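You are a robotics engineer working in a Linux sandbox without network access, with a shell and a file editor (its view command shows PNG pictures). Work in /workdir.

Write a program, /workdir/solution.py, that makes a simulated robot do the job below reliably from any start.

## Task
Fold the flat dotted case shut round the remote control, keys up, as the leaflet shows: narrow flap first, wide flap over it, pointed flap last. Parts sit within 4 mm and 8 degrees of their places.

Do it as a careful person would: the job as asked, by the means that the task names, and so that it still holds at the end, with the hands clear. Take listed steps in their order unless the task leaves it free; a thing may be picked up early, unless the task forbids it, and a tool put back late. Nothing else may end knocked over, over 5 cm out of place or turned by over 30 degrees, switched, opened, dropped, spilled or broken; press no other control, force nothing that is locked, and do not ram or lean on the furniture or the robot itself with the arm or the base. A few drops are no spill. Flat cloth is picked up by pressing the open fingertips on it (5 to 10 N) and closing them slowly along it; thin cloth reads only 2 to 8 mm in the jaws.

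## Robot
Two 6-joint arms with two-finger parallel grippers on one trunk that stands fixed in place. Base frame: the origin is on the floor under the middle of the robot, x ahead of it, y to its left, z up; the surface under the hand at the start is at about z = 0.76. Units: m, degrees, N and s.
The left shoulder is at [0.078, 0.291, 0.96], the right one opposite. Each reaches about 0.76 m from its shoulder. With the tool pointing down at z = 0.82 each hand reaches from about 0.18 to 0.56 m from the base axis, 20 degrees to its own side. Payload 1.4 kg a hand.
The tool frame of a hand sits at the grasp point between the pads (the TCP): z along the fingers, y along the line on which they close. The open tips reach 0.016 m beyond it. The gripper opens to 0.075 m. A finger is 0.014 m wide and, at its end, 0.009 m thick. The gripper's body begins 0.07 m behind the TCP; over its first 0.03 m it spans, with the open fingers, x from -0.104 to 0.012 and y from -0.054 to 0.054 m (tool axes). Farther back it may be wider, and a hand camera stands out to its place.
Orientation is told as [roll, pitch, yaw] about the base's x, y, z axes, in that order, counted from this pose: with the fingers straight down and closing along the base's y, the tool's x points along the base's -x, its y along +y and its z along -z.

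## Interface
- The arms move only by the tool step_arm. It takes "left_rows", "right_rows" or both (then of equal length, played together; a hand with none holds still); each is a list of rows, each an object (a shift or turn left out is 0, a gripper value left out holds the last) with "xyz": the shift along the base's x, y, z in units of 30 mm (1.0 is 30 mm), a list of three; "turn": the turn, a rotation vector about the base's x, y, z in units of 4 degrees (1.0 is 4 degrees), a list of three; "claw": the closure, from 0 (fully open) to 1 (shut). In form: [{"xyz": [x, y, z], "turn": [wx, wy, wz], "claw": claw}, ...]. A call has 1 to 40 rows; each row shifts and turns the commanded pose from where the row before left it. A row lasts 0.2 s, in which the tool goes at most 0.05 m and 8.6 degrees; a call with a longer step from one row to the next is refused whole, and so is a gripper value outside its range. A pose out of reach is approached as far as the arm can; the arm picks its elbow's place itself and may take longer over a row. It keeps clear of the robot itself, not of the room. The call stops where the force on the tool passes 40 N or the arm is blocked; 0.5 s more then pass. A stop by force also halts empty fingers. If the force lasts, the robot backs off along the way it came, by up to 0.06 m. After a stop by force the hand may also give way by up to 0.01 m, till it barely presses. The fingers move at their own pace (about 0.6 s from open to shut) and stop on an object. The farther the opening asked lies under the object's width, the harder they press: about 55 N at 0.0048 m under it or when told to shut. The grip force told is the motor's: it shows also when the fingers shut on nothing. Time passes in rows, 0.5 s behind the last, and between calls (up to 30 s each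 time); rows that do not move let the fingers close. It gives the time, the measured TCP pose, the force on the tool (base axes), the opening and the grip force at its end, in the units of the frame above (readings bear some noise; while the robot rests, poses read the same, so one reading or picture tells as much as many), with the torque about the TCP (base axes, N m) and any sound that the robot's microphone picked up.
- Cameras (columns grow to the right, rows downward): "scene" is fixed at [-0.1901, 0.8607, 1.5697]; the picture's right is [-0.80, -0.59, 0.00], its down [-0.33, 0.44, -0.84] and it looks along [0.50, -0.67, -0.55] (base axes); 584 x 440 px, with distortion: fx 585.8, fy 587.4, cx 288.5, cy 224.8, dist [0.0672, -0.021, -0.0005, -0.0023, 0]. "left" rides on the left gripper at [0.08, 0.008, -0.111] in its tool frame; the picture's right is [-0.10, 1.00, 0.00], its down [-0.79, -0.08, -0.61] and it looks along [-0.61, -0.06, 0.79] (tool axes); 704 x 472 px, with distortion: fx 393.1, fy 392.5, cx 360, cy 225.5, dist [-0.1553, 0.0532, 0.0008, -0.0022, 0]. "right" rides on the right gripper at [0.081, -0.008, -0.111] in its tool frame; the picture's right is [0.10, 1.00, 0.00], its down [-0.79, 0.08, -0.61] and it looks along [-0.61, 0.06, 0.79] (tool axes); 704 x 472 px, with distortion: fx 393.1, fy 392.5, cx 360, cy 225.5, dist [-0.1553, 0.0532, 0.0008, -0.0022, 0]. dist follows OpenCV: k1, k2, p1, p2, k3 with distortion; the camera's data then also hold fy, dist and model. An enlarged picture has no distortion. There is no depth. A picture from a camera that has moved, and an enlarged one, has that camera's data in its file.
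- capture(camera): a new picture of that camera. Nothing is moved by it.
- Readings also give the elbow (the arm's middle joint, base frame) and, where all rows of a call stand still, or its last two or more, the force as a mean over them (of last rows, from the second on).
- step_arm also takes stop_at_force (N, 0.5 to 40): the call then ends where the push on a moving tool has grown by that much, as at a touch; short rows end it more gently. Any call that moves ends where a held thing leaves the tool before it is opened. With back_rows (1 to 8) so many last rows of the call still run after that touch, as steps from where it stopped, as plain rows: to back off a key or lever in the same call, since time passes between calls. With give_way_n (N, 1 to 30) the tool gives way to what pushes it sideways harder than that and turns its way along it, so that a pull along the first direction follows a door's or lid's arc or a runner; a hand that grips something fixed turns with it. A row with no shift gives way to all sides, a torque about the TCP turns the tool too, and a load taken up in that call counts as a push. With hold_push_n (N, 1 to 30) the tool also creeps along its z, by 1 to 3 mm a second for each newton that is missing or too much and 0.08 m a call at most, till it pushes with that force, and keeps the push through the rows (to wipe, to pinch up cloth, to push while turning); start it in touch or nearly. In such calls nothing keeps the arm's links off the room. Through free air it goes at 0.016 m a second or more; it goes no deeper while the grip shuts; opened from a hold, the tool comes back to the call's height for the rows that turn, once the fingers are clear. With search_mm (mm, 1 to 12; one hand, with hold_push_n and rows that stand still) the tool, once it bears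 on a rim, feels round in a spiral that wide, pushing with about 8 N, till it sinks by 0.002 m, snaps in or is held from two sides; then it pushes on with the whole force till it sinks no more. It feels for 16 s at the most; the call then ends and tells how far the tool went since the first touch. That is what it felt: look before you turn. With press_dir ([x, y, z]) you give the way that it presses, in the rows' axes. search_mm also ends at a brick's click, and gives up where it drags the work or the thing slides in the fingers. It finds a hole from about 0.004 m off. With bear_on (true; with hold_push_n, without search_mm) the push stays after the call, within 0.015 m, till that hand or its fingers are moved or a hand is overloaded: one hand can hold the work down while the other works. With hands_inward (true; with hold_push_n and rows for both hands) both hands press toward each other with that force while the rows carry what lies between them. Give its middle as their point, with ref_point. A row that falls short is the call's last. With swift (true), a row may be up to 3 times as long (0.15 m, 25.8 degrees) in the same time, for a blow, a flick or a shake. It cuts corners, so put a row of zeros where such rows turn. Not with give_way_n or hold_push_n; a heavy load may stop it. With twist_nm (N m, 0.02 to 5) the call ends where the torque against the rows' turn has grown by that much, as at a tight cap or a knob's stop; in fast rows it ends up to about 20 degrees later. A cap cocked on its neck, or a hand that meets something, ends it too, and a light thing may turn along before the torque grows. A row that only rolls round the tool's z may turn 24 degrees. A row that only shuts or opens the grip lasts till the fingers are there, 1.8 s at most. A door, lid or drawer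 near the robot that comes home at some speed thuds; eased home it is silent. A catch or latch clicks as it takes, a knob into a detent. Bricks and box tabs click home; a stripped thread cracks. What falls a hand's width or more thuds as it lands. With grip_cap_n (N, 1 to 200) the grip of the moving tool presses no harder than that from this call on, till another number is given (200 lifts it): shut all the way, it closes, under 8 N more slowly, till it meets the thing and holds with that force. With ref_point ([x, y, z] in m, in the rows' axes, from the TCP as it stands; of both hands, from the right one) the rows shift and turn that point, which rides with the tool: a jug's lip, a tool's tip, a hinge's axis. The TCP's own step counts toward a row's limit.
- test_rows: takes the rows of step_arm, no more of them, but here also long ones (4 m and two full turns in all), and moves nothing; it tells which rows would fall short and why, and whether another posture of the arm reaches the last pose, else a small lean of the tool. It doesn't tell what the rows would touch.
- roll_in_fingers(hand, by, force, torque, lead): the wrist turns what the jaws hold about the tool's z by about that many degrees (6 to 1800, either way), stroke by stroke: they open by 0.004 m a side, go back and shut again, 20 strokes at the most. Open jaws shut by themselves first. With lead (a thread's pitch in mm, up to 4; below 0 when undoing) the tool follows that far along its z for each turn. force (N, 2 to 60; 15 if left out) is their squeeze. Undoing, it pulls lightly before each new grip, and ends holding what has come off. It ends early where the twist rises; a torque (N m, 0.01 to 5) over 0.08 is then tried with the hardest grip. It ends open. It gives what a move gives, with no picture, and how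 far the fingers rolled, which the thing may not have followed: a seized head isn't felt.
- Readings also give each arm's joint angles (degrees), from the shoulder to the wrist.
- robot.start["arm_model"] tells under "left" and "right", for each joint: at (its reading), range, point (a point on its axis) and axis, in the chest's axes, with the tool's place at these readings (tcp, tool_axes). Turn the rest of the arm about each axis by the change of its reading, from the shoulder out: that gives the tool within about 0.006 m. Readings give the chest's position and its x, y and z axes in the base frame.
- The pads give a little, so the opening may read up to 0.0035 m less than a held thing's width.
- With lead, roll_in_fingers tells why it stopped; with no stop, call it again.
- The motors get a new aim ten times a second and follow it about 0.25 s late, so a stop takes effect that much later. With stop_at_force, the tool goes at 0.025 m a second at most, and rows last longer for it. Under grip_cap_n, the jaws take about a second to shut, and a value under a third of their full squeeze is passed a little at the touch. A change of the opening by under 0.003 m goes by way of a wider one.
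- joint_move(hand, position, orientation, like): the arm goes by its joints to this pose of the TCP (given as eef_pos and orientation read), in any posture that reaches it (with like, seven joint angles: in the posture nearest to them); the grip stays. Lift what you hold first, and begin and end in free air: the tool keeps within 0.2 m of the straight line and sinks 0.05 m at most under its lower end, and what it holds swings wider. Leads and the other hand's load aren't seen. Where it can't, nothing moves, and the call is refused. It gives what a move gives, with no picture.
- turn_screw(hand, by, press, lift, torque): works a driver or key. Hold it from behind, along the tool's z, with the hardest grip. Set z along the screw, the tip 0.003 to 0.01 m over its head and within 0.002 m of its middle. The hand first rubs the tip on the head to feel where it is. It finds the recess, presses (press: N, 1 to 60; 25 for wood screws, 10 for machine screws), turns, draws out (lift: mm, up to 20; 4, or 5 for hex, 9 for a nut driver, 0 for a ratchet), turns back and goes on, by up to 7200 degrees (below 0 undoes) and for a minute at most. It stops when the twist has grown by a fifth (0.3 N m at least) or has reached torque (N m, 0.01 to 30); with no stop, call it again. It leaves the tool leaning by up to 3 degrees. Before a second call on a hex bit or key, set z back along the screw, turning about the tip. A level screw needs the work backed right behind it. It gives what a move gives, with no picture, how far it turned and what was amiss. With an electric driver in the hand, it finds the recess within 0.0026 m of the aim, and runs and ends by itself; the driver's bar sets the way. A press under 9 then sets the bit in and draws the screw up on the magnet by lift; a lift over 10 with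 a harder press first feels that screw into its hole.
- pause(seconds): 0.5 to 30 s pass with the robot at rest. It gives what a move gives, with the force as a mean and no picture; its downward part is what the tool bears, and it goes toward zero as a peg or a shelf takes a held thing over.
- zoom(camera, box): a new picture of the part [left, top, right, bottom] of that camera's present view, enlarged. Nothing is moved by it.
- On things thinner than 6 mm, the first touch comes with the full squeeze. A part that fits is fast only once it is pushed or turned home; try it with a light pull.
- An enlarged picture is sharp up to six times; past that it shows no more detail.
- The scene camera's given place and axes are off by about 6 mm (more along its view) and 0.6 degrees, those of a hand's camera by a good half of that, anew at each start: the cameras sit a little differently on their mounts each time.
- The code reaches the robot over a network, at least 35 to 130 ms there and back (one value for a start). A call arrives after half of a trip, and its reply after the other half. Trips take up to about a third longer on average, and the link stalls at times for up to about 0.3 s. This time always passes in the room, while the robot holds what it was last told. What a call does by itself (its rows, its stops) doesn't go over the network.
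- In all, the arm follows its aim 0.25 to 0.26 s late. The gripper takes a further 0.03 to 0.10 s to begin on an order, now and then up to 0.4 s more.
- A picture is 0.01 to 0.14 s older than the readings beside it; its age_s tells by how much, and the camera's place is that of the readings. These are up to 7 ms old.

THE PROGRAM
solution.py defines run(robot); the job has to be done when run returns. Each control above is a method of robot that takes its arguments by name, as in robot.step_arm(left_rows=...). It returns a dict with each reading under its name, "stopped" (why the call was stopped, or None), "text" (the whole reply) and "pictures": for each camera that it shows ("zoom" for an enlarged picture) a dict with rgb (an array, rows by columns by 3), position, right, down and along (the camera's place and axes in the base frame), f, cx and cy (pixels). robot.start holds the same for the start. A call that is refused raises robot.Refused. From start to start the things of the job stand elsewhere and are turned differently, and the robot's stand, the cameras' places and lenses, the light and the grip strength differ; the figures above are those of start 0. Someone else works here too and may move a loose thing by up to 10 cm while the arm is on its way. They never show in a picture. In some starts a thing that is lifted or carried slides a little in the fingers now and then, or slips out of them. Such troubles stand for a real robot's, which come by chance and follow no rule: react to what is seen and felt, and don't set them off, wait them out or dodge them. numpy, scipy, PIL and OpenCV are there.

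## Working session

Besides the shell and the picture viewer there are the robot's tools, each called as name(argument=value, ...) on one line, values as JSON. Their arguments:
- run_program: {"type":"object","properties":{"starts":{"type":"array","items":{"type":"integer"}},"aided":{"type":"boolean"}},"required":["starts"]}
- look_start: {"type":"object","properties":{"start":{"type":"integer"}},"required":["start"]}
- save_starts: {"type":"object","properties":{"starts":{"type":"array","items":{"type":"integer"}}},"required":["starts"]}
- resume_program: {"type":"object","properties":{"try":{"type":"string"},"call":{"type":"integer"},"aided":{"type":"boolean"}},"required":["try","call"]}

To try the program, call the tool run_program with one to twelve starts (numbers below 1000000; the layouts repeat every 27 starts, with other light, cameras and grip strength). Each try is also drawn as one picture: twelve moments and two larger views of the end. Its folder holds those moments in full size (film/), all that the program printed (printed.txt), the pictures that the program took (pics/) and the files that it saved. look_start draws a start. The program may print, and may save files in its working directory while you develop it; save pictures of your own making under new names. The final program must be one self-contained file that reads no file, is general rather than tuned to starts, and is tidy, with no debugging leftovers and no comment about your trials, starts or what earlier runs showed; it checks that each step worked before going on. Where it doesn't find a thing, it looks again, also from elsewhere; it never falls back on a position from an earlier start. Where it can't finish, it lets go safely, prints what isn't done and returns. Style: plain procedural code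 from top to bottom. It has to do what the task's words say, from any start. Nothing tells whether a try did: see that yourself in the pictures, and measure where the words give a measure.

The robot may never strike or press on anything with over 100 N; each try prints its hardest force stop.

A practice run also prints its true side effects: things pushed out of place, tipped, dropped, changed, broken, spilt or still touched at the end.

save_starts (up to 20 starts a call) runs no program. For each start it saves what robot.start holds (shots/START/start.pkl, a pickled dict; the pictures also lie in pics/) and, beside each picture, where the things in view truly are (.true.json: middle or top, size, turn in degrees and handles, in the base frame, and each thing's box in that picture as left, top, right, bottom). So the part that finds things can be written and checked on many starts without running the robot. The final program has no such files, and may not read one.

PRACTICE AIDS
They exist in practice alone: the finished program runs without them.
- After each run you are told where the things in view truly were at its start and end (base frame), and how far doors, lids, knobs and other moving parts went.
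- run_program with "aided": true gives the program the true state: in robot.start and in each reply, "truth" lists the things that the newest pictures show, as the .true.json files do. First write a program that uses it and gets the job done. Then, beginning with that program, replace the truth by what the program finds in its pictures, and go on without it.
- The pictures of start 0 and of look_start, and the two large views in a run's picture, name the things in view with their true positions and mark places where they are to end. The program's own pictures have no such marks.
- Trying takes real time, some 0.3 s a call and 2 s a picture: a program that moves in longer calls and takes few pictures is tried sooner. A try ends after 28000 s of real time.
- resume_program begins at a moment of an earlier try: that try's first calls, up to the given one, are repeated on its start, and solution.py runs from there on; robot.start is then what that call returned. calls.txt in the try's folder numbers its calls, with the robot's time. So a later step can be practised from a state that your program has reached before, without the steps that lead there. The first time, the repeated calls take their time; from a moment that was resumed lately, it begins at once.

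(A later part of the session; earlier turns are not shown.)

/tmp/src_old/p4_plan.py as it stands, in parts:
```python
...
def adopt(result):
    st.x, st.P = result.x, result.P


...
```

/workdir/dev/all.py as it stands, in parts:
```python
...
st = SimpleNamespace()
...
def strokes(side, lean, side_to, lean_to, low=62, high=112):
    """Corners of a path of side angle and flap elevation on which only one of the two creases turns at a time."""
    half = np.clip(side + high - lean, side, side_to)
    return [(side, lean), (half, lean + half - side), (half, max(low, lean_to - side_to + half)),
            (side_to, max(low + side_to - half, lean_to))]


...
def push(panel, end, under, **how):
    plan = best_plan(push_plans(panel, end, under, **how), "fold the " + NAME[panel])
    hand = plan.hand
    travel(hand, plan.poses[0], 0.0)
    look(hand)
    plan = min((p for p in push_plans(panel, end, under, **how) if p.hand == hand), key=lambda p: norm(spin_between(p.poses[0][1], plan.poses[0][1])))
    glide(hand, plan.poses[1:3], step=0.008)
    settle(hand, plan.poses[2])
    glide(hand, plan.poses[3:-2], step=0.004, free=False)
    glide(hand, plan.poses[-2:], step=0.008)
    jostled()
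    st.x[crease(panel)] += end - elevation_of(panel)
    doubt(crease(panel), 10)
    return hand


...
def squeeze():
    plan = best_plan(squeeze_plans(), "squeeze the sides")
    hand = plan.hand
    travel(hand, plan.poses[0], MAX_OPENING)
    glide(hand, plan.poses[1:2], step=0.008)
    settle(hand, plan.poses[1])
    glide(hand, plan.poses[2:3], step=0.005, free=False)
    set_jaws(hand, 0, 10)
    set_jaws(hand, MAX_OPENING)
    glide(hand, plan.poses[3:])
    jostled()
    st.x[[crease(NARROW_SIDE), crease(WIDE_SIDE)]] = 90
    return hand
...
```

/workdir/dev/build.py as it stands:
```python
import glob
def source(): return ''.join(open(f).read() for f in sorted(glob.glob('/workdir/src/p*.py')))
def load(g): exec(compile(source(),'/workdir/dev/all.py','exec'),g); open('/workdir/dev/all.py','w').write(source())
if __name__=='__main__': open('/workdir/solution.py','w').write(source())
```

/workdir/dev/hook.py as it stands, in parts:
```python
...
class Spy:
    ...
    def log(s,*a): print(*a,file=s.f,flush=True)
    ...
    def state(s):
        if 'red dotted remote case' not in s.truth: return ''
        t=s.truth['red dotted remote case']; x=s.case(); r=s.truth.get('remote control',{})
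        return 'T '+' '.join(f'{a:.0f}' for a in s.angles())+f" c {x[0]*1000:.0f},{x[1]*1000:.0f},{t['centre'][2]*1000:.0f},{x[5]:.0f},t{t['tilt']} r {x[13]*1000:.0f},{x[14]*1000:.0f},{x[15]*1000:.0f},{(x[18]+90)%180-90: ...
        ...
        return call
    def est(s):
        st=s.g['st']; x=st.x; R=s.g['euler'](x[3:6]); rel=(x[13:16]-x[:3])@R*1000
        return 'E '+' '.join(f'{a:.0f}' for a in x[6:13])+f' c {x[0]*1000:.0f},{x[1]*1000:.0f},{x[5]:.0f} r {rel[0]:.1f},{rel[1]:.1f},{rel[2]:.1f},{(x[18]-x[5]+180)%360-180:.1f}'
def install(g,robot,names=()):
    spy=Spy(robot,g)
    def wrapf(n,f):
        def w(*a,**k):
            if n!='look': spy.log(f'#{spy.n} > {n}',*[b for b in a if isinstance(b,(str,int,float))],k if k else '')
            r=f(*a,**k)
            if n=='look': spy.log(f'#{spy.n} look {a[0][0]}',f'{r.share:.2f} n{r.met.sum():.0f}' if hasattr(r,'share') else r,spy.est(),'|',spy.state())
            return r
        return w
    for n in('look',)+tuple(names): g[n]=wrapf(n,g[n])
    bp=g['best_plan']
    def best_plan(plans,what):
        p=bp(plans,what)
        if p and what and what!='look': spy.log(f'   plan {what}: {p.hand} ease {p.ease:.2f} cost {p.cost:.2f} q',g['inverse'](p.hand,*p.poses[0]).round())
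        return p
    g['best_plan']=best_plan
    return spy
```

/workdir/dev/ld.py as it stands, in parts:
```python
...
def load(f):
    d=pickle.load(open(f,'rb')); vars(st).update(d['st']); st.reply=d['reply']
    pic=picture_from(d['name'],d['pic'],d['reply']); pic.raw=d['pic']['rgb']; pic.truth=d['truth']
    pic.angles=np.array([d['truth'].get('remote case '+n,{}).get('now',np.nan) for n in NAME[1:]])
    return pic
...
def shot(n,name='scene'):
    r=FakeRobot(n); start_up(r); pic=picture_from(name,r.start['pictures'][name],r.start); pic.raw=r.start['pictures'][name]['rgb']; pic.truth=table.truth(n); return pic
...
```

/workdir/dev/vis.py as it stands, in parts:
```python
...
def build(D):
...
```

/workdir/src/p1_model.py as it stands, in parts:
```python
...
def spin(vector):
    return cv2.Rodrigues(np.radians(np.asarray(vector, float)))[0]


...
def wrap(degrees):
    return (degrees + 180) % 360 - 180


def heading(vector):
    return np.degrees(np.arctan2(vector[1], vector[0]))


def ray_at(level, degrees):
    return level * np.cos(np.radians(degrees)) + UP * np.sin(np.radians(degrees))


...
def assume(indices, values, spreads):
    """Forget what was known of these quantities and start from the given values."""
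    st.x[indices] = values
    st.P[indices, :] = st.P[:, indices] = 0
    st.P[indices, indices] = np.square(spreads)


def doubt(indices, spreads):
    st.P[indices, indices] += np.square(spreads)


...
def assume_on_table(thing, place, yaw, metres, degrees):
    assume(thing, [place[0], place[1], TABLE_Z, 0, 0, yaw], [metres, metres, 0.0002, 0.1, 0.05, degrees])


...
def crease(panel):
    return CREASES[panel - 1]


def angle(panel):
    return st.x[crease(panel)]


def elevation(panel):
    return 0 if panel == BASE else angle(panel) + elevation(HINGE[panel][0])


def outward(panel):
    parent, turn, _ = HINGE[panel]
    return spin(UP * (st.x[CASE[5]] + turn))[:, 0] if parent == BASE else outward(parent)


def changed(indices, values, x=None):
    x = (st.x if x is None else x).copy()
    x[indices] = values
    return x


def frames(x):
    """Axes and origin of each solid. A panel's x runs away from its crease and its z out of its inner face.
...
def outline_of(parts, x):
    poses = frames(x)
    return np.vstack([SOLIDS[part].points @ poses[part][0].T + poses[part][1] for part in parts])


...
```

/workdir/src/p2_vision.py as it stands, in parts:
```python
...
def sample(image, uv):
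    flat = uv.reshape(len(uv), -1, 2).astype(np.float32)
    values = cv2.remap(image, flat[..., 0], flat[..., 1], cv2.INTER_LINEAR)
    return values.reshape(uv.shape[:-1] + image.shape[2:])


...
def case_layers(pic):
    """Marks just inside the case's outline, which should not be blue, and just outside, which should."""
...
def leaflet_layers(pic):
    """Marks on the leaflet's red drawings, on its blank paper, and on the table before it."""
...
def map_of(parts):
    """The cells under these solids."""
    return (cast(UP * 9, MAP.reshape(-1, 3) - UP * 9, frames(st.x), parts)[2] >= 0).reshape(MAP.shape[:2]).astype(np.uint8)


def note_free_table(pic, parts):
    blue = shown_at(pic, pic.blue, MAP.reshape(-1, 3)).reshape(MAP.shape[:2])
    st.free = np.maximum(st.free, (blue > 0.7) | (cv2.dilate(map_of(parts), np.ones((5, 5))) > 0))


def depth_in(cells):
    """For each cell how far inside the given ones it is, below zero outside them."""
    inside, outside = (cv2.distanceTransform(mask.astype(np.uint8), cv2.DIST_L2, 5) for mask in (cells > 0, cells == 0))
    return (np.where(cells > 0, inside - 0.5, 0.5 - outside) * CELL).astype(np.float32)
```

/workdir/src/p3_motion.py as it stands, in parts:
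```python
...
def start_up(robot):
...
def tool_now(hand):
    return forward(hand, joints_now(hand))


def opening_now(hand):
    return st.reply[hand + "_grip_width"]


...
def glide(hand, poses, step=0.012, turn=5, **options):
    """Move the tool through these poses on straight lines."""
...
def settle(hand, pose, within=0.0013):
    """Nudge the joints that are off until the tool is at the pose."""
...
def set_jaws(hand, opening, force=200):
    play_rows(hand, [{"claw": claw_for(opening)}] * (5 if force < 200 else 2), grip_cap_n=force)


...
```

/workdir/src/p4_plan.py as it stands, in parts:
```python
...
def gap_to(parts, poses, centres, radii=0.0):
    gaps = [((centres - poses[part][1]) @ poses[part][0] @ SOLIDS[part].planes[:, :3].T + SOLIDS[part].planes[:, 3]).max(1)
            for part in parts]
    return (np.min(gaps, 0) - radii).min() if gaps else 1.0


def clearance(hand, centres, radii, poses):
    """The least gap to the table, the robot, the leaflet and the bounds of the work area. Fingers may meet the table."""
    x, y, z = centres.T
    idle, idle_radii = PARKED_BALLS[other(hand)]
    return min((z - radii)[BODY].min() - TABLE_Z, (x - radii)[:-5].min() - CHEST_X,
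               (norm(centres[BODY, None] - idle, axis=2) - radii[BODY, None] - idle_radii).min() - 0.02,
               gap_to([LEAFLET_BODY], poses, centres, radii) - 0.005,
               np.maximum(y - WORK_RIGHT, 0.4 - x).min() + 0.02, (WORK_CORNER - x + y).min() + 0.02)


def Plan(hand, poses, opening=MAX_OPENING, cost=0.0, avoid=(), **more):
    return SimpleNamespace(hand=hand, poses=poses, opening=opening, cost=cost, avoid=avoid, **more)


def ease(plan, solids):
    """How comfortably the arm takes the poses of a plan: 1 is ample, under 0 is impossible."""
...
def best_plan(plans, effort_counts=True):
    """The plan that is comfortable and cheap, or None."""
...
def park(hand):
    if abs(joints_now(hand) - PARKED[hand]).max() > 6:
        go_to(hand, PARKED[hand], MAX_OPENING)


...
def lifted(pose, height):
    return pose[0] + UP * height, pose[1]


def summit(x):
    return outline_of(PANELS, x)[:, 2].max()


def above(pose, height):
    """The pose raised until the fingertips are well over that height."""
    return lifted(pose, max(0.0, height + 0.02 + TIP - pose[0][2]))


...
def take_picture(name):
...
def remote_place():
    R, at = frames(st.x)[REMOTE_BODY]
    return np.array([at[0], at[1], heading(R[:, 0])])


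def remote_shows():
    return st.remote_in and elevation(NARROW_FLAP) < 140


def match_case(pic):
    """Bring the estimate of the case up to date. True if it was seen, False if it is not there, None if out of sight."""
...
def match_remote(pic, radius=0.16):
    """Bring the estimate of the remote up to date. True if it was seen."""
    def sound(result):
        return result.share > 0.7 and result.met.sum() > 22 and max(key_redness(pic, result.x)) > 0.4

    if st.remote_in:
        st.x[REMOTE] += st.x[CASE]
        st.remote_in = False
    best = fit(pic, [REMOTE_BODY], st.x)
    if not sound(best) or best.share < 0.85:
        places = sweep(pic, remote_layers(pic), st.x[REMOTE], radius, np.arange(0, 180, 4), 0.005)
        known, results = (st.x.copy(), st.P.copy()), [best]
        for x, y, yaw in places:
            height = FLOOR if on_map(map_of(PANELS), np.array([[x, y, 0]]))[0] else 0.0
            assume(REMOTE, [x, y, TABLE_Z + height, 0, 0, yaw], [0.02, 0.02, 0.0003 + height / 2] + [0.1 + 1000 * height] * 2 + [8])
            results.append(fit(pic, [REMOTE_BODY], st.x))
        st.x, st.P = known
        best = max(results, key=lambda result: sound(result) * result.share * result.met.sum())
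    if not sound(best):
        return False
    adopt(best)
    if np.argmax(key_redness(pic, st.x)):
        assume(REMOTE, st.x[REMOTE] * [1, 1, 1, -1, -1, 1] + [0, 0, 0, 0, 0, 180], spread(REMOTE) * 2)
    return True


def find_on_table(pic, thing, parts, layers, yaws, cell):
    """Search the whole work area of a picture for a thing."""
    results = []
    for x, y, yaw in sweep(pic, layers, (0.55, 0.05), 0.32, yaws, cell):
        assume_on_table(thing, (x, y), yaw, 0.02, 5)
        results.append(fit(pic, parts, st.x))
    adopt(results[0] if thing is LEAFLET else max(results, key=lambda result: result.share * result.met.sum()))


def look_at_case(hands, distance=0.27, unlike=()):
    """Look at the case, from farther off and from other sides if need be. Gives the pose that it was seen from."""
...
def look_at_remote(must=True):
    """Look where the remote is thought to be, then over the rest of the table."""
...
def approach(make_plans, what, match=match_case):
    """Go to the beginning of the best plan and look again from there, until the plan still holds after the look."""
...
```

```bash
cd /workdir; python3 - <<'E'
p='src/p4_plan.py'; s=open(p).read()
s=s.replace('''    if st.remote_in:
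        st.x[REMOTE] += st.x[CASE]
        st.remote_in = False
''','').replace('''            st.remote_in = False
            assume_on_table''','''            assume_on_table''')
open(p,'w').write(s)
E
cat > src/p5_steps.py <<'E'
# ---------------------------------------------------------------- folding

TIP_MIDDLE = np.array([-0.0013, 0, TIP])
TIP_CORNERS = np.array([(a, b, TIP) for a in (0.0049, -0.0075) for b in (0.003, -0.003)])
FINGER_CORNERS = np.array([(a, b, -0.014) for a in (0.007, -0.0295) for b in (0.0065, -0.0065)])


def tip_pose(point, across, lean, flip, pitch):
    """The fingertips at the point, closing in the upright plane of across and coming in from the elevation lean.
    Flip turns the hand half round, and pitch tilts it about the line on which the fingers close."""
    z, x = -ray_at(across, lean), flip * np.cross(UP, across)
    R = np.c_[x, np.cross(z, x), z] @ spin(Y * pitch)
    return point - R @ TIP_MIDDLE - z * 0.0062 * abs(np.sin(np.radians(pitch))), R


def grips(most=24):
    return product(SIDE, (1, -1), range(-most, most + 1, 12))


def jostled(after, touched=(), metres=0.004, degrees=2.0):
    """The case has been worked on: expect that state, but it may have shifted and its creases may have given."""
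    st.x[CASE], st.x[CREASES] = after[CASE], after[CREASES]
    doubt(CASE[PLANAR], [metres, metres, degrees])
    doubt(CREASES, [4, 2, 4, 2, 1, 2, 1])
    doubt(crease(np.array(touched, int)), 9)
    if remote_shows():
        doubt(REMOTE[PLANAR], [0.0005, 0.0005, 0.3])


def push_plans(panel, end, under, bite=0.002, last=0.0, slide=0.0, avoid=()):
    """Ways of turning a panel to the elevation end with the shut fingers, their tips staying under its rim by so much.
    They go bite deeper than a touch on the way and last deeper at the end, and slide toward the crease meanwhile."""
    out, hinge, start = outward(panel), frames(st.x)[panel][1], elevation(panel)
    along, after = np.cross(UP, out), changed(crease(panel), angle(panel) + end - start)
    top = max(summit(st.x), summit(after))
    stages = np.linspace(start, end, int(abs(end - start) / 10) + 3)
    depths = np.interp(stages, (start, min(start + 15, stages[1]), end), (0, bite, last))
    for turn, lean, pitch in product((0, 1, -1), (-10, 0, 10, 20, 30), (0, -15, 15, -30, 30)):
        R = spin(along * lean) @ spin(out * pitch) @ spin(UP * (heading(out) + 90 * turn)) @ DOWNWARD
        tips, higher = TIP_CORNERS @ R.T, FINGER_CORNERS @ R.T
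        front = tips[(tips @ out).argmin()]
        edge = higher[(higher @ out).argmin()] - front
        face = np.degrees(np.arctan2(edge[2], edge @ out))

        def touch(stage, gap, back=0.0):
            normal = ray_at(out, max(stage, face) - 90)
            rim = hinge + ray_at(out, stage) * LENGTH[panel] + ray_at(out, stage - 90) * SKIN
            p = rim - ray_at(out, max(stage, face)) * (under + back) - front + along * ((front - tips.mean(0)) @ along)
            p += normal * (gap - ((tips - front) @ normal).min())
            return p + UP * max(0, TABLE_Z + 0.0003 - p[2] - tips[:, 2].min()), R

        if face <= max(start - 5, 95):
            poses = [above(touch(start, 0.012), top), touch(start, 0.012), touch(start, 0.005)]
            poses += map(touch, stages, -depths, np.linspace(0, slide, len(stages)))
            poses += [touch(end, 0.008, slide), above(touch(end, 0.012, slide), top)]
            for hand in SIDE:
                yield Plan(hand, poses, 0.0, (abs(pitch) + abs(face - (80 if start < 80 else 90))) / 60, avoid, after=after)


def push(panel, *where, **how):
    plan = approach(lambda: push_plans(panel, *where, **how), "fold the " + NAME[panel])
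    hand = plan.hand
    glide(hand, plan.poses[:3], step=0.008)
    settle(hand, plan.poses[2])
    glide(hand, plan.poses[3:-2], step=0.004, free=False)
    glide(hand, plan.poses[-2:], step=0.008)
    jostled(plan.after, [panel])
    look_at_case([hand])


def strokes(side, lean, side_to, lean_to, low=68, high=110):
    """Corners of a path of side angle and flap elevation on which only one of the two creases turns at a time."""
    corners = [(side, lean)]
    while abs(side_to - side) > 2 and len(corners) < 7:
        turn = np.clip(side_to - side, min(low - lean, 0), max(high - lean, 0))
        side, lean = side + turn, lean + turn
        corners.append((side, lean))
        lean = max(low, lean_to - side_to + side)
        corners.append((side, lean))
    return np.array(corners + [(side, lean_to)])


def carry_plans(flap, side_to, leans):
    """Ways of leading a pinched flap so that its side comes to that angle and the flap to one of these elevations."""
    side = HINGE[flap][0]
    out, hinge = outward(flap), frames(st.x)[side][1]
    held = lambda a, lean, back=0.0: hinge + ray_at(out, a) * LENGTH[side] + ray_at(out, lean) * (LENGTH[flap] - 0.018 + back)
    for rank, lean_to in enumerate(leans):
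        corners = strokes(angle(side), elevation(flap), side_to, lean_to)
        after = changed([crease(side), crease(flap)], [corners[-1, 0], lean_to - corners[-1, 0]])
        top = max(summit(st.x), summit(after))
        stages = [(held(*corners[0], 0.035), corners[0, 1]), (held(*corners[0]), corners[0, 1])]
        stages += [(held(a, lean) + UP * np.interp(a, (40, 65), (0.002, 0)), lean) for start, end in zip(corners, corners[1:])
                   for a, lean in np.linspace(start, end, int(abs(end - start).max() / 10 + 1.9))[1:]]
        stages.append((held(*corners[-1], 0.035), lean_to))
        for hand, flip, pitch in grips():
            poses = [tip_pose(point, out, lean, flip, pitch) for point, lean in stages]
            yield Plan(hand, [above(poses[0], top), *poses, above(poses[-1], top)], 0.018, abs(pitch) / 60 + rank / 4, after=after)


def carry(flap, side_to, leans):
    plan = approach(lambda: carry_plans(flap, side_to, leans), "lead the " + NAME[flap])
    hand = plan.hand
    glide(hand, plan.poses[:3], step=0.008)
    settle(hand, plan.poses[2])
    set_jaws(hand, 0, 10)
    glide(hand, plan.poses[3:-2], step=0.004, turn=3, free=False)
    set_jaws(hand, 0.014)
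    glide(hand, plan.poses[-2:], step=0.008)
    jostled(plan.after, [HINGE[flap][0], flap])
    look_at_case([hand])


def squeeze_plans():
    across = outward(WIDE_SIDE)
    tops = outline_of([BASE, NARROW_SIDE, WIDE_SIDE, WIDE_FLAP], st.x) @ across
    middle = st.x[CASE[:3]] + across * ((tops.min() + tops.max()) / 2 - st.x[CASE[:3]] @ across)
    for hand, flip, pitch in grips():
        pose = tip_pose(middle + UP * 0.006, across, 90, flip, pitch)
        yield Plan(hand, [above(pose, summit(st.x) + 0.01), lifted(pose, 0.035), pose], MAX_OPENING, abs(pitch) / 60)


def squeeze():
    """Close the jaws round the case, which sets both long sides upright."""
    plan = approach(squeeze_plans, "squeeze the sides")
    hand = plan.hand
    glide(hand, plan.poses[:2], step=0.008)
    settle(hand, plan.poses[1])
    glide(hand, plan.poses[2:], step=0.005, free=False)
    set_jaws(hand, 0, 10)
    set_jaws(hand, MAX_OPENING)
    glide(hand, plan.poses[:1])
    jostled(changed([crease(NARROW_SIDE), crease(WIDE_SIDE)], 90), [WIDE_FLAP])
    look_at_case([hand])


# ---------------------------------------------------------------- moving the case and the remote

def moved(pose, start, end):
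    """The pose carried along with a thing that goes from one place (x, y, yaw) to another."""
    R = spin(UP * (end[2] - start[2]))
    return np.r_[end[:2], 0] + R @ (pose[0] - np.r_[start[:2], 0]), R @ pose[1]


def ways_between(start, end, stops=()):
    """Paths of places (x, y, yaw) that turn either way round, all along or at one spot."""
    least = wrap(end[2] - start[2])
    for turn in [least] + [least - np.sign(least) * 360] * int(abs(least) > 90):
        last = [end[0], end[1], start[2] + turn]
        for corners in [[start, last]] + [[start, [x, y, start[2]], [x, y, last[2]], last] for x, y, *_ in (start, end, *stops)]:
            steps = [np.linspace(a, b, int(norm(np.subtract(b, a) / [0.03, 0.03, 15]) + 1.9))[1:] for a, b in zip(corners, corners[1:])]
            yield np.vstack([start, *steps])


def length_of(way):
    return norm(np.diff(way, axis=0) / [1, 1, 400], axis=1).sum()


def room_gauge():
    """A function that tells how much room the case has at some places: to other things and the table's edge, and to the remote."""
    local = outline_of(PANELS, changed(CASE, 0))[::3]
    base = SOLIDS[BASE].points[::6]
    table = np.zeros(st.free.shape, np.uint8)
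    cv2.fillConvexPoly(table, cv2.convexHull(cv2.findNonZero(cv2.erode(st.free, np.ones((3, 3))))), 1)
    R, foot = frames(st.x)[LEAFLET_BODY]
    behind, aside, _ = ((MAP - foot) @ R).transpose(2, 0, 1)
    remote = map_of([REMOTE_BODY]) * (REMOTE_BODY in st.present)
    things = depth_in(((cv2.morphologyEx(st.free, cv2.MORPH_CLOSE, np.ones((5, 5))) > 0) | (table == 0))
                      & ((behind > 0) | (abs(aside) > 0.21)))
    edge, beside = depth_in(table), depth_in(remote == 0)

    def room(places):
        def least(image, points):
            turn = np.radians(places[:, 2:])
            x = places[:, :1] + np.cos(turn) * points[:, 0] - np.sin(turn) * points[:, 1]
            y = places[:, 1:2] + np.sin(turn) * points[:, 0] + np.cos(turn) * points[:, 1]
            return sample(image, np.dstack([y - MAP[0, 0, 1], x - MAP[0, 0, 0]]) / CELL).min(1)
        return np.minimum(least(things, local), least(edge, base)), least(beside, local)

    return room


TRIALS = [([14, 60, 14, 60, 14, 14, 60], lambda: carry_plans(WIDE_FLAP, 86, [100])),
          ([14, 60, 14, 60, 14, 14, 60], lambda: carry_plans(POINTED_FLAP, 55, [110, 100])),
          ([14, 60, 14, 60, 14, 14, 60], lambda: carry_plans(NARROW_FLAP, 55, [110, 100])),
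          ([90, 90, 90, 20, 14, 14, 14], lambda: carry_plans(WIDE_FLAP, 90, [148, 136, 124]))]


def workability(place):
    """How comfortably the hands could do the most demanding folds with the case at this place."""
    known, least = st.x, 1.0
    for creases, make_plans in TRIALS:
        st.x = changed(np.r_[CASE[PLANAR], CREASES], np.r_[place, creases], known)
        plan = best_plan(make_plans(), effort_counts=False)
        least = min(least, plan.worth if plan else -9)
        if least < 0:
            break
    st.x = known
    return least


def drag_plans(way):
    """Ways of pulling the case along that path, or its beginning, by the edges of one of its ends."""
    solids, along = frames(st.x), outward(HEAD_END)
    for end, (hand, flip, pitch) in product((SHORT_END, HEAD_END), grips(36)):
        point = solids[end][1] + ray_at(outward(end), min(angle(end), 60)) * 0.018
        grip = tip_pose(np.r_[point[:2], TABLE_Z], np.cross(UP, along), 90, flip, pitch)
        poses = [above(grip, summit(st.x)), grip]
        for place in way:
            pose = lifted(moved(grip, way[0], place), 0.001)
            if ease(Plan(hand, [pose, above(pose, summit(st.x))]), solids) < 0.15:
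                break
            poses.append(pose)
        done = len(poses) - 2
        if done > 1:
            yield Plan(hand, poses + [above(poses[-1], summit(st.x))], cost=abs(pitch) / 90 + (end == HEAD_END) / 10
                       + (done < len(way)) * (0.5 + 3 * length_of(way[done - 1:])), after=changed(CASE[PLANAR], way[done - 1]))


def best_way(goal, room):
    """The path for the case to that place and what it costs."""
    def cost(way):
        things, remote = room(way)
        return (length_of(way) + 40 * max(0, min(things[0], 0.015) - things.min()) + 10 * max(0, min(remote[0], 0.01) - remote.min()))

    stops = goal[:2] + np.array(list(product((-0.05, 0, 0.05), (-0.1, -0.05, 0, 0.05))))
    return min(((cost(way), way) for way in ways_between(st.x[CASE[PLANAR]], goal, stops)), key=lambda pair: pair[0])


def drag(goal):
    plan = approach(lambda: drag_plans(best_way(goal, room_gauge())[1]), "pull the case")
    hand = plan.hand
    glide(hand, plan.poses[:1] + [lifted(plan.poses[1], 0.004)], step=0.008)
    settle(hand, lifted(plan.poses[1], 0.004))
    glide(hand, plan.poses[1:2], step=0.003, free=False)
    set_jaws(hand, 0, 20)
    if opening_now(hand) > 0.045:
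        glide(hand, plan.poses[2:-1], step=0.008, turn=3, free=False)
        jostled(plan.after, metres=0.008, degrees=3)
    set_jaws(hand, MAX_OPENING)
    glide(hand, [above(tool_now(hand), summit(st.x))])
    look_at_case([hand])


REMOTE_JAWS = 0.066
REMOTE_RIM = SOLIDS[REMOTE_BODY].points[::5]


def remote_plans():
    """Ways of carrying the remote into the case; the wrong way round only where the wrist can't do better."""
    solids, start = frames(st.x), remote_place()
    at = solids[REMOTE_BODY][1]
    rise = TABLE_Z + FLOOR - at[2]
    for hand, flip, pitch in grips(48):
        grip = tip_pose(at + UP * 0.003, spin(UP * start[2])[:, 1], 90, flip, pitch)
        if ease(Plan(hand, [grip], REMOTE_JAWS), solids) > 0:
            for turned in (0, 180):
                for way in ways_between(start, st.x[CASE[PLANAR]] + [0, 0, turned], [(0.42, -0.15)]):
                    rims = np.vstack([np.r_[x, y, TABLE_Z + 0.05] + REMOTE_RIM @ spin(UP * yaw).T for x, y, yaw in way])
                    if gap_to([LEAFLET_BODY], solids, rims) > 0.01:
                        poses = [lifted(grip, 0.06), grip] + [lifted(moved(grip, start, place), rise + 0.045) for place in way]
                        yield Plan(hand, poses + [lifted(poses[-1], -0.045)], REMOTE_JAWS, abs(pitch) / 90 + turned / 120 + length_of(way) / 2,
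                                   after=np.r_[way[-1, :2], TABLE_Z + FLOOR, 0, 0, way[-1, 2]])


def match_both(pic):
    match_case(pic)
    return match_remote(pic)


def holds_remote(hand):
    return 0.04 < opening_now(hand) < 0.05


def carry_remote():
    plan = approach(remote_plans, "pick up the remote", match_remote)
    hand = plan.hand
    glide(hand, plan.poses[:2], step=0.008)
    settle(hand, plan.poses[1])
    set_jaws(hand, 0, 25)
    st.holding = hand
    if holds_remote(hand) and glide(hand, plan.poses[2:-1], free=False) and holds_remote(hand):
        set_remote_down(plan)
    else:
        assume_on_table(REMOTE, tool_now(hand)[0], heading(tool_now(hand)[1][:, 0]), 0.03, 20)
    set_jaws(hand, 0.058)
    st.holding = None
    glide(hand, [above(tool_now(hand), summit(st.x))])
    jostled(st.x, metres=0.002, degrees=1)


def set_remote_down(plan):
    """Hold the remote just over the base, see how it sits in the fingers, and lower it onto its place."""
    hand, hover = plan.hand, 0.014
    pose = lifted(plan.poses[-1], hover)
    glide(hand, [pose], step=0.008)
    settle(hand, pose)
    assume(REMOTE, plan.after + np.r_[UP * hover, 0, 0, 0], [0.004, 0.004, 0.002, 2, 3, 2])
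    pic = take_picture(hand)
    starts = [changed(REMOTE[:3], st.x[REMOTE[:3]] + outward(HEAD_END) * slip) for slip in (0, -0.008, 0.008, -0.016, 0.016)]
    result = max((fit(pic, PANELS + [REMOTE_BODY], x) for x in starts), key=lambda result: result.met[REMOTE_BODY] * result.share)
    if result.share > 0.6:
        adopt(result)
    place = st.x[CASE[PLANAR]] + [0, 0, 180 * round((remote_place()[2] - st.x[CASE[5]]) / 180)]
    pose = lifted(moved(tool_now(hand), remote_place(), place), TABLE_Z + FLOOR - st.x[REMOTE[2]])
    glide(hand, [lifted(pose, 0.005)], step=0.004)
    settle(hand, lifted(pose, 0.005))
    glide(hand, [pose], step=0.003, free=False)
    assume(REMOTE, [place[0], place[1], TABLE_Z + FLOOR, 0, 0, place[2]], [0.003, 0.003, 0.0005, 0.3, 0.3, 2])


E
cat > src/p6_main.py <<'E'
# ---------------------------------------------------------------- the job

def survey():
    """Find the leaflet and the case, and let each hand learn from several views of the case how far it is off."""
    pic = take_picture("scene")
    st.present = [LEAFLET_BODY]
    find_on_table(pic, LEAFLET, [LEAFLET_BODY], leaflet_layers(pic), np.arange(90, 271, 3), 0.008)
    st.present = PANELS + [LEAFLET_BODY]
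    find_on_table(pic, CASE, PANELS, case_layers(pic), np.arange(0, 360, 6), 0.007)
    for hand in SIDE:
        park(hand)
    pic = take_picture("scene")
    result = fit(pic, st.present, st.x)
    if result.share > 0.55:
        adopt(result)
    note_free_table(pic, PANELS)
    for hand in SIDE:
        seen = []
        for distance in (0.33, 0.25, 0.25, 0.3):
            seen.append(look_at_case([hand], distance, seen))
    assume_on_table(REMOTE, (0.5, -0.2), 0, 0.1, 90)
    look_at_remote(must=False)


def run(robot):
    start_up(robot)
E
cat > /tmp/c.py <<'E'
exec(open('/workdir/dev/ld.py').read())
import time
found=pickle.load(open('dev/found.pkl','rb'))
pic=shot(23); st.x=found[23].copy(); st.present=PANELS+[LEAFLET_BODY]; st.x[LEAFLET[:2]]=2,0
t0=time.time()
for yaw0,h in((180,'right'),(0,'right'),(180,'left'),(0,'left')):
  for dy in(-15,0,15):
    print(h,yaw0,dy)
    ys=np.arange(-0.16,0.161,0.04)
    for x in np.arange(0.30,0.51,0.04):
        row=[workability([x,y,heading([x-0.06,y-0.3*SIDE[h]])+yaw0+dy]) for y in ys]
        print(f'{x:.2f}',' '.join('  . ' if w<0 else f'{w:4.1f}' for w in row))
  if h=='right' and yaw0==0: break
print(time.time()-t0)
E
python3 /tmp/c.py
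```

```text
right 180 -15
0.30   .    .    .    .    .    .    .    .    . 
0.34   .    .    .    .    .    .    .    .    . 
0.38  0.1  0.1  0.2  0.3  0.3  0.2   .   0.0  0.1
0.42  0.7  0.6  0.6  0.6  0.6  0.6  0.3  0.5   . 
0.46  0.5  0.4  0.5  0.6  0.6   .   0.3   .    . 
0.50  0.1  0.1   .   0.3   .    .    .    .    . 
right 180 0
0.30   .    .    .    .    .    .    .    .    . 
0.34   .    .    .    .    .    .    .    .    . 
0.38  0.1  0.3  0.2  0.2  0.0   .   0.4  0.6   . 
0.42  0.7  0.6  0.6  0.7  0.8  0.6  0.6  0.4   . 
0.46  0.3  0.3  0.6  0.6  0.6  0.6  0.5   .    . 
0.50   .    .   0.3  0.6  0.6  0.2   .    .    . 
right 180 15
0.30   .    .    .    .    .    .    .    .    . 
0.34   .    .    .   0.1   .    .    .   0.1   . 
0.38  0.4  0.3  0.4  0.4  0.1  0.1  0.6   .    . 
0.42  0.7  0.6  0.5  0.6  0.6  0.6   .    .    . 
0.46  0.5  0.4  0.3  0.6  0.6   .    .    .    . 
0.50  0.2  0.1   .   0.3   .    .    .    .    . 
right 0 -15
0.30   .    .    .    .    .   0.1  0.3  0.4  0.3
0.34   .    .   0.1  0.2  0.2  0.5  0.7  0.6  0.6
0.38   .    .    .    .   0.3  0.6  0.6  0.6  0.4
0.42   .    .    .    .    .    .    .    .    . 
0.46   .    .    .    .    .    .    .    .    . 
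0.50   .    .    .    .    .    .    .    .    . 
right 0 0
0.30  0.3   .    .   0.1  0.1   .    .    .    . 
0.34   .   0.6  0.6  0.6  0.3  0.5  0.6  0.6  0.4
0.38   .    .   0.6  0.6  0.6  0.6  0.6  0.6  0.0
0.42   .    .    .    .   0.6  0.6  0.6  0.1   . 
0.46   .    .    .    .    .    .    .    .    . 
0.50   .    .    .    .    .    .    .    .    . 
right 0 15
0.30   .    .    .    .    .    .    .    .    . 
0.34  0.3  0.3  0.3  0.3  0.3  0.2  0.1   .    . 
0.38   .   0.3  0.3  0.3  0.2  0.1  0.1   .    . 
0.42   .    .   0.3  0.1  0.1  0.1   .    .    . 
0.46   .    .    .    .   0.1   .    .    .    . 
0.50   .    .    .    .    .    .    .    .    . 
99.54529857635498
```

```bash
cd /workdir; python3 - <<'E'
p='dev/hook.py'; s=open(p).read()
a=s.index('    def est(s):')
s=s[:a]+'''    def est(s):
        g=s.g; st=g['st']; x=st.x; R=g['euler'](x[3:6]); Rr,at=g['frames'](x)[8]; rel=(at-x[:3])@R*1000
        out='E '+' '.join(f'{a:.0f}' for a in x[6:13])+f' c {x[0]*1000:.0f},{x[1]*1000:.0f},{x[5]:.0f}'
        if 8 in st.present: out+=f" r {rel[0]:.1f},{rel[1]:.1f},{rel[2]:.1f},{(g['heading'](Rr[:,0])-x[5]+180)%360-180:.1f}"
        return out
    def save(s,name='state'):
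        pickle.dump({a:b for a,b in vars(s.g['st']).items() if a not in('robot',)}|dict(truth=s.truth,reply={a:b for a,b in s.g['st'].reply.items() if a!='pictures'}),open(f'{name}.pkl','wb'))
def install(g,robot,names=()):
    spy=Spy(robot,g); seen={}
    def wrapf(n,f):
        def w(*a,**k):
            spy.log(f'#{spy.n} t{time.time()-spy.t0:.0f} > {n}',*[g['NAME'][b] if isinstance(b,int) and i==0 else b for i,b in enumerate(a) if isinstance(b,(str,int,float,np.ndarray))])
            return f(*a,**k)
        return w
    def wrapm(n,f):
        def w(pic,*a,**k):
            seen.clear(); seen['fits']=0; t0=time.time(); r=f(pic,*a,**k); res=seen.get('r'); ex=''
            if n=='match_case':
                c=g['colour_clues'](pic); ex=f"mis {g['misfit'](pic,c,g['st'].x):.2f}" if c else ''
            spy.log(f'#{spy.n}',n[6:],pic.name[0],r,f'{res.share:.2f} n{res.met.sum():.0f}' if res else '',ex,f"f{seen['fits']}",spy.est(),'|',spy.state())
            return r
        return w
    ad=g['adopt']; fe=g['fit_edges']
    def adopt(r): seen['r']=r; ad(r)
    def fit_edges(*a): seen['fits']=seen.get('fits',0)+1; return fe(*a)
    g['adopt']=adopt; g['fit_edges']=fit_edges
    for n in names: g[n]=wrapf(n,g[n])
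    for n in('match_case','match_remote'): g[n]=wrapm(n,g[n])
    ap=g['approach']
    def approach(mk,what,*a):
        if a and a[0].__name__!='w': a=(g[a[0].__name__],)
        p=ap(mk,what,*(a or (g['match_case'],)))
        spy.log(f'   plan {what}: {p.hand} ease {p.ease:.2f} cost {p.cost:.2f} q',g['inverse'](p.hand,*p.poses[1]).round()); return p
    g['approach']=approach
    return spy
'''
open(p,'w').write(s)
E
cat > solution.py <<'E'
import sys; sys.path.insert(0,'/workdir/dev')
import build,hook,traceback; build.load(globals())
def run(robot):
    spy=hook.install(globals(),robot,['park','look_at_remote']); start_up(spy)
    try:
        survey()
    except Exception: spy.log(traceback.format_exc())
    spy.save()
E
python3 -c "
exec(open('/workdir/dev/ld.py').read())"
```

```text
(no output)
```

run_program(starts=[0,1], aided=true)

```text
start 0: the program ran to its end; ended at 81 s after 29 calls; force stops 0; side effects: none; picture: runs/024_start0/film.png
truly, at the start (base frame, m): red dotted remote case middle [0.418, 0.068, 0.762], turned 90.0 degrees; remote control middle [0.658, -0.079, 0.769], turned 167.0 degrees; remote case wide flap middle [0.34, 0.068, 0.78], turned to 13.9 degrees (shut 90.0, open 0.0); remote case wide side middle [0.378, 0.068, 0.765], turned to 12.7 degrees (shut 90.0, open 0.0); remote case pointed flap middle [0.417, 0.213, 0.78], turned to 14.0 degrees (shut 90.0, open 0.0); remote case head end middle [0.417, 0.176, 0.765], turned to 13.5 degrees (shut 90.0, open 0.0); yellow striped lining middle [0.429, -0.427, 0.78]; pressing board middle [0.424, -0.423, 0.768], turned -89.0 degrees; remote case narrow side middle [0.457, 0.068, 0.764], turned to 13.1 degrees (shut 90.0, open 0.0); remote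 case narrow flap middle [0.488, 0.069, 0.777], turned to 13.9 degrees (shut 90.0, open 0.0); remote case short end middle [0.419, -0.039, 0.765], turned to 14.0 degrees (shut 90.0, open 0.0); leaflet middle [0.605, 0.258, 0.893], turned -88.0 degrees; needle bar middle [0.697, -0.39, 0.955], slid to 0.0 (shut -0.001, open 0.028)
truly, at the end (base frame, m): red dotted remote case middle [0.418, 0.068, 0.762], turned 90.0 degrees; remote control middle [0.658, -0.079, 0.769], turned 167.0 degrees; remote case short end middle [0.419, -0.039, 0.765], turned to 14.0 degrees (shut 90.0, open 0.0); remote case narrow flap middle [0.488, 0.069, 0.777], turned to 13.9 degrees (shut 90.0, open 0.0); remote case narrow side middle [0.457, 0.068, 0.764], turned to 13.1 degrees (shut 90.0, open 0.0); remote case wide side middle [0.378, 0.068, 0.765], turned to 12.7 degrees (shut 90.0, open 0.0); remote case wide flap middle [0.34, 0.068, 0.78], turned to 13.9 degrees (shut 90.0, open 0.0); yellow striped lining middle [0.429, -0.427, 0.78]; pressing board middle [0.424, -0.423, 0.768], turned -89.0 degrees; remote case pointed flap middle [0.417, 0.213, 0.78], turned to 14.0 degrees (shut 90.0, open 0.0); red dotted remote cover middle [0.709, -0.349, 0.831]; needle bar middle [0.697, -0.39, 0.955], slid to 0.0 (shut -0.001, open 0.028); presser foot middle [0.712, -0.39, 0.896], slid to 0.0022 (shut 0.0, open 0.011); remote case head end middle [0.417, 0.176, 0.765], turned to 13.5 degrees (shut 90.0, open 0.0); thread tension nut middle [0.741, -0.359, 0.912], turned to 120.0 degrees (shut 0.0, open 240.0); foot pressure screw middle [0.714, -0.389, 1.018], turned to 120.0 degrees (shut 0.0, open 240.0)
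truly, parts that move: remote case wide flap turns from 90 (shut) to 0 (open) degrees: 13.9 at the start, 13.9 to 13.9 on the way, 13.9 at the end; remote case wide side turns from 90 (shut) to 0 (open) degrees: 12.7 at the start, 12.7 to 12.7 on the way, 12.7 at the end; remote case pointed flap turns from 90 (shut) to 0 (open) degrees: 14 at the start, 14 to 14 on the way, 14 at the end; remote case head end turns from 90 (shut) to 0 (open) degrees: 13.5 at the start, 13.5 to 13.5 on the way, 13.5 at the end; remote case narrow side turns from 90 (shut) to 0 (open) degrees: 13.1 at the start, 13.1 to 13.1 on the way, 13.1 at the end; remote case narrow flap turns from 90 (shut) to 0 (open) degrees: 13.9 at the start, 13.9 to 13.9 on the way, 13.9 at the end; remote case short end turns from 90 (shut) to 0 (open) degrees: 14 at the start, 14 to 14 on the way, 14 at the end; needle bar slides from -1 (shut) to 28 (open) mm: 0 at the start, 0 to 0 on the way, 0 at the end

start 1: the program ran to its end; ended at 72 s after 31 calls; force stops 0; side effects: none; picture: runs/024_start1/film.png
truly, at the start (base frame, m): red dotted remote case middle [0.548, 0.14, 0.762], turned -139.0 degrees; remote control middle [0.474, -0.167, 0.769], turned -139.0 degrees; remote case pointed flap middle [0.439, 0.044, 0.78], turned to 14.0 degrees (shut 90.0, open 0.0); remote case head end middle [0.467, 0.068, 0.765], turned to 13.5 degrees (shut 90.0, open 0.0); yellow striped lining middle [0.101, -0.362, 0.78]; pressing board middle [0.101, -0.356, 0.768], turned -135.0 degrees; red dotted remote cover middle [0.361, -0.501, 0.831]; remote case narrow flap middle [0.503, 0.192, 0.777], turned to 13.9 degrees (shut 90.0, open 0.0); remote case wide flap middle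 [0.6, 0.081, 0.78], turned to 13.9 degrees (shut 90.0, open 0.0); remote case wide side middle [0.575, 0.11, 0.765], turned to 12.7 degrees (shut 90.0, open 0.0); remote case narrow side middle [0.523, 0.169, 0.764], turned to 13.1 degrees (shut 90.0, open 0.0); leaflet middle [0.706, -0.004, 0.893], turned -137.0 degrees
truly, at the end (base frame, m): red dotted remote case middle [0.548, 0.14, 0.762], turned -139.0 degrees; remote control middle [0.474, -0.167, 0.769], turned -139.0 degrees; remote case pointed flap middle [0.439, 0.044, 0.78], turned to 14.0 degrees (shut 90.0, open 0.0); finished green remote cover middle [0.715, -0.34, 0.765]; red dotted remote cover middle [0.361, -0.501, 0.831]; remote case head end middle [0.467, 0.068, 0.765], turned to 13.5 degrees (shut 90.0, open 0.0); leaflet middle [0.706, -0.004, 0.893], turned -137.0 degrees; thread tension nut middle [0.376, -0.53, 0.912], turned to 120.0 degrees (shut 0.0, open 240.0); needle bar middle [0.323, -0.521, 0.955], slid to 0.0 (shut -0.001, open 0.028); presser foot middle [0.334, -0.531, 0.896], slid to 0.0022 (shut 0.0, open 0.011); take-up lever middle [0.345, -0.537, 0.987], slid to 0.0 (shut -0.001, open 0.04); remote case wide flap middle [0.6, 0.081, 0.78], turned to 13.9 degrees (shut 90.0, open 0.0); remote case wide side middle [0.575, 0.11, 0.765], turned to 12.7 degrees (shut 90.0, open 0.0); remote case narrow flap middle [0.503, 0.192, 0.777], turned to 13.9 degrees (shut 90.0, open 0.0); remote case narrow side middle [0.523, 0.169, 0.764], turned to 13.1 degrees (shut 90.0, open 0.0); yellow striped lining middle [0.101, -0.362, 0.78]
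truly, parts that move: remote case pointed flap turns from 90 (shut) to 0 (open) degrees: 14 at the start, 14 to 14 on the way, 14 at the end; remote case head end turns from 90 (shut) to 0 (open) degrees: 13.5 at the start, 13.5 to 13.5 on the way, 13.5 at the end; remote case narrow flap turns from 90 (shut) to 0 (open) degrees: 13.9 at the start, 13.9 to 13.9 on the way, 13.9 at the end; remote case wide flap turns from 90 (shut) to 0 (open) degrees: 13.9 at the start, 13.9 to 13.9 on the way, 13.9 at the end; remote case wide side turns from 90 (shut) to 0 (open) degrees: 12.7 at the start, 12.7 to 12.7 on the way, 12.7 at the end; remote case narrow side turns from 90 (shut) to 0 (open) degrees: 13.1 at the start, 13.1 to 13.1 on the way, 13.1 at the end; sewing machine turns from 0 (shut) to 48 (open) degrees: -0 at the start, -0 to -0 on the way, -0 at the end; bed latch turns from 0 (shut) to 90 (open) degrees: 0 at the start, 0 to 0 on the way, 0 at the end
```

```bash
cd /workdir; sed -i 's/np.maximum(y - WORK_RIGHT, 0.4 - x).min() + 0.02/y.min() - WORK_RIGHT + 0.02/' src/p4_plan.py; cat runs/024_start0/log.txt runs/024_start1/log.txt
```

```text
#1 t3 > park left
#2 t5 > park right
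#4 t8 > park right
#6 case l True 0.76 n149 mis 0.06 f4 E 11 13 14 13 13 14 14 c 421,72,91 | T 13 14 13 14 14 14 14 c 418,68,762,90,t0 r -147,-240,1,-13,t0
#6 t16 > park right
#8 case l True 0.91 n149 mis 0.06 f1 E 12 14 13 13 14 14 14 c 431,70,91 | T 13 14 13 14 14 14 14 c 418,68,762,90,t0 r -147,-240,1,-13,t0
#8 t24 > park right
#10 case l True 0.91 n189 mis 0.05 f1 E 12 13 13 14 13 14 14 c 434,72,91 | T 13 14 13 14 14 14 14 c 418,68,762,90,t0 r -147,-240,1,-13,t0
#10 t30 > park right
#12 case l True 0.82 n153 mis 0.21 f4 E 12 13 13 14 13 14 14 c 436,74,91 | T 13 14 13 14 14 14 14 c 418,68,762,90,t0 r -147,-240,1,-13,t0
#12 t38 > park left
#15 case r True 0.92 n183 mis 0.07 f4 E 12 13 13 14 13 14 14 c 433,71,91 | T 13 14 13 14 14 14 14 c 418,68,762,90,t0 r -147,-240,1,-13,t0
#15 t53 > park left
#17 case r True 0.94 n186 mis 0.05 f1 E 12 13 13 14 13 14 14 c 431,69,91 | T 13 14 13 14 14 14 14 c 418,68,762,90,t0 r -147,-240,1,-13,t0
#17 t61 > park left
#19 case r True 0.94 n191 mis 0.09 f1 E 12 13 13 14 13 14 14 c 432,69,91 | T 13 14 13 14 14 14 14 c 418,68,762,90,t0 r -147,-240,1,-13,t0
#19 t67 > park left
#21 case r True 0.86 n190 mis 0.11 f4 E 12 13 13 14 13 14 14 c 430,68,90 | T 13 14 13 14 14 14 14 c 418,68,762,90,t0 r -147,-240,1,-13,t0
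#21 t81 > look_at_remote
#21 t82 > park left
#23 remote r False   f5 E 12 13 13 14 13 14 14 c 430,68,90 | T 13 14 13 14 14 14 14 c 418,68,762,90,t0 r -147,-240,1,-13,t0
#23 t92 > park left
#25 remote r False   f5 E 12 13 13 14 13 14 14 c 430,68,90 | T 13 14 13 14 14 14 14 c 418,68,762,90,t0 r -147,-240,1,-13,t0
#25 t98 > park left
#27 remote r False   f5 E 12 13 13 14 13 14 14 c 430,68,90 | T 13 14 13 14 14 14 14 c 418,68,762,90,t0 r -147,-240,1,-13,t0
#27 t105 > park left
#29 remote r False   f5 E 12 13 13 14 13 14 14 c 430,68,90 | T 13 14 13 14 14 14 14 c 418,68,762,90,t0 r -147,-240,1,-13,t0
#1 t4 > park left
#2 t6 > park right
#4 t10 > park right
#6 case l True 0.96 n195 mis 0.03 f1 E 13 14 13 14 14 13 14 c 549,141,222 | T 13 14 13 14 14 14 14 c 548,140,762,-139,t0 r 257,183,1,-90,t0
#6 t14 > park right
#8 case l True 0.94 n144 mis 0.03 f1 E 13 14 12 14 14 13 14 c 548,142,222 | T 13 14 13 14 14 14 14 c 548,140,762,-139,t0 r 257,183,1,-90,t0
#8 t20 > park right
#10 case l True 0.99 n182 mis 0.03 f1 E 13 14 12 13 14 13 14 c 546,141,222 | T 13 14 13 14 14 14 14 c 548,140,762,-139,t0 r 257,183,1,-90,t0
#10 t26 > park right
#12 case l True 0.90 n162 mis 0.03 f1 E 13 14 13 14 14 13 14 c 547,141,222 | T 13 14 13 14 14 14 14 c 548,140,762,-139,t0 r 257,183,1,-90,t0
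#12 t33 > park left
#15 case r True 0.92 n176 mis 0.03 f1 E 13 14 13 14 14 13 14 c 546,140,222 | T 13 14 13 14 14 14 14 c 548,140,762,-139,t0 r 257,183,1,-90,t0
#15 t42 > park left
#17 case r True 0.87 n200 mis 0.05 f1 E 13 14 13 14 14 13 14 c 547,141,222 | T 13 14 13 14 14 14 14 c 548,140,762,-139,t0 r 257,183,1,-90,t0
#17 t47 > park left
#19 case r True 0.87 n178 mis 0.03 f1 E 13 14 13 14 14 13 14 c 545,139,221 | T 13 14 13 14 14 14 14 c 548,140,762,-139,t0 r 257,183,1,-90,t0
#19 t54 > park left
#21 case r True 0.87 n201 mis 0.06 f1 E 13 14 13 14 14 13 14 c 545,139,221 | T 13 14 13 14 14 14 14 c 548,140,762,-139,t0 r 257,183,1,-90,t0
#21 t60 > look_at_remote
#21 t61 > park left
#23 remote r False   f5 E 13 14 13 14 14 13 14 c 545,139,221 | T 13 14 13 14 14 14 14 c 548,140,762,-139,t0 r 257,183,1,-90,t0
#23 t67 > park left
#25 remote r False   f5 E 13 14 13 14 14 13 14 c 545,139,221 | T 13 14 13 14 14 14 14 c 548,140,762,-139,t0 r 257,183,1,-90,t0
#25 t73 > park right
#28 remote l False   f5 E 13 14 13 14 14 13 14 c 545,139,221 | T 13 14 13 14 14 14 14 c 548,140,762,-139,t0 r 257,183,1,-90,t0
#28 t84 > park left
#31 remote r False   f5 E 13 14 13 14 14 13 14 c 545,139,221 | T 13 14 13 14 14 14 14 c 548,140,762,-139,t0 r 257,183,1,-90,t0
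```

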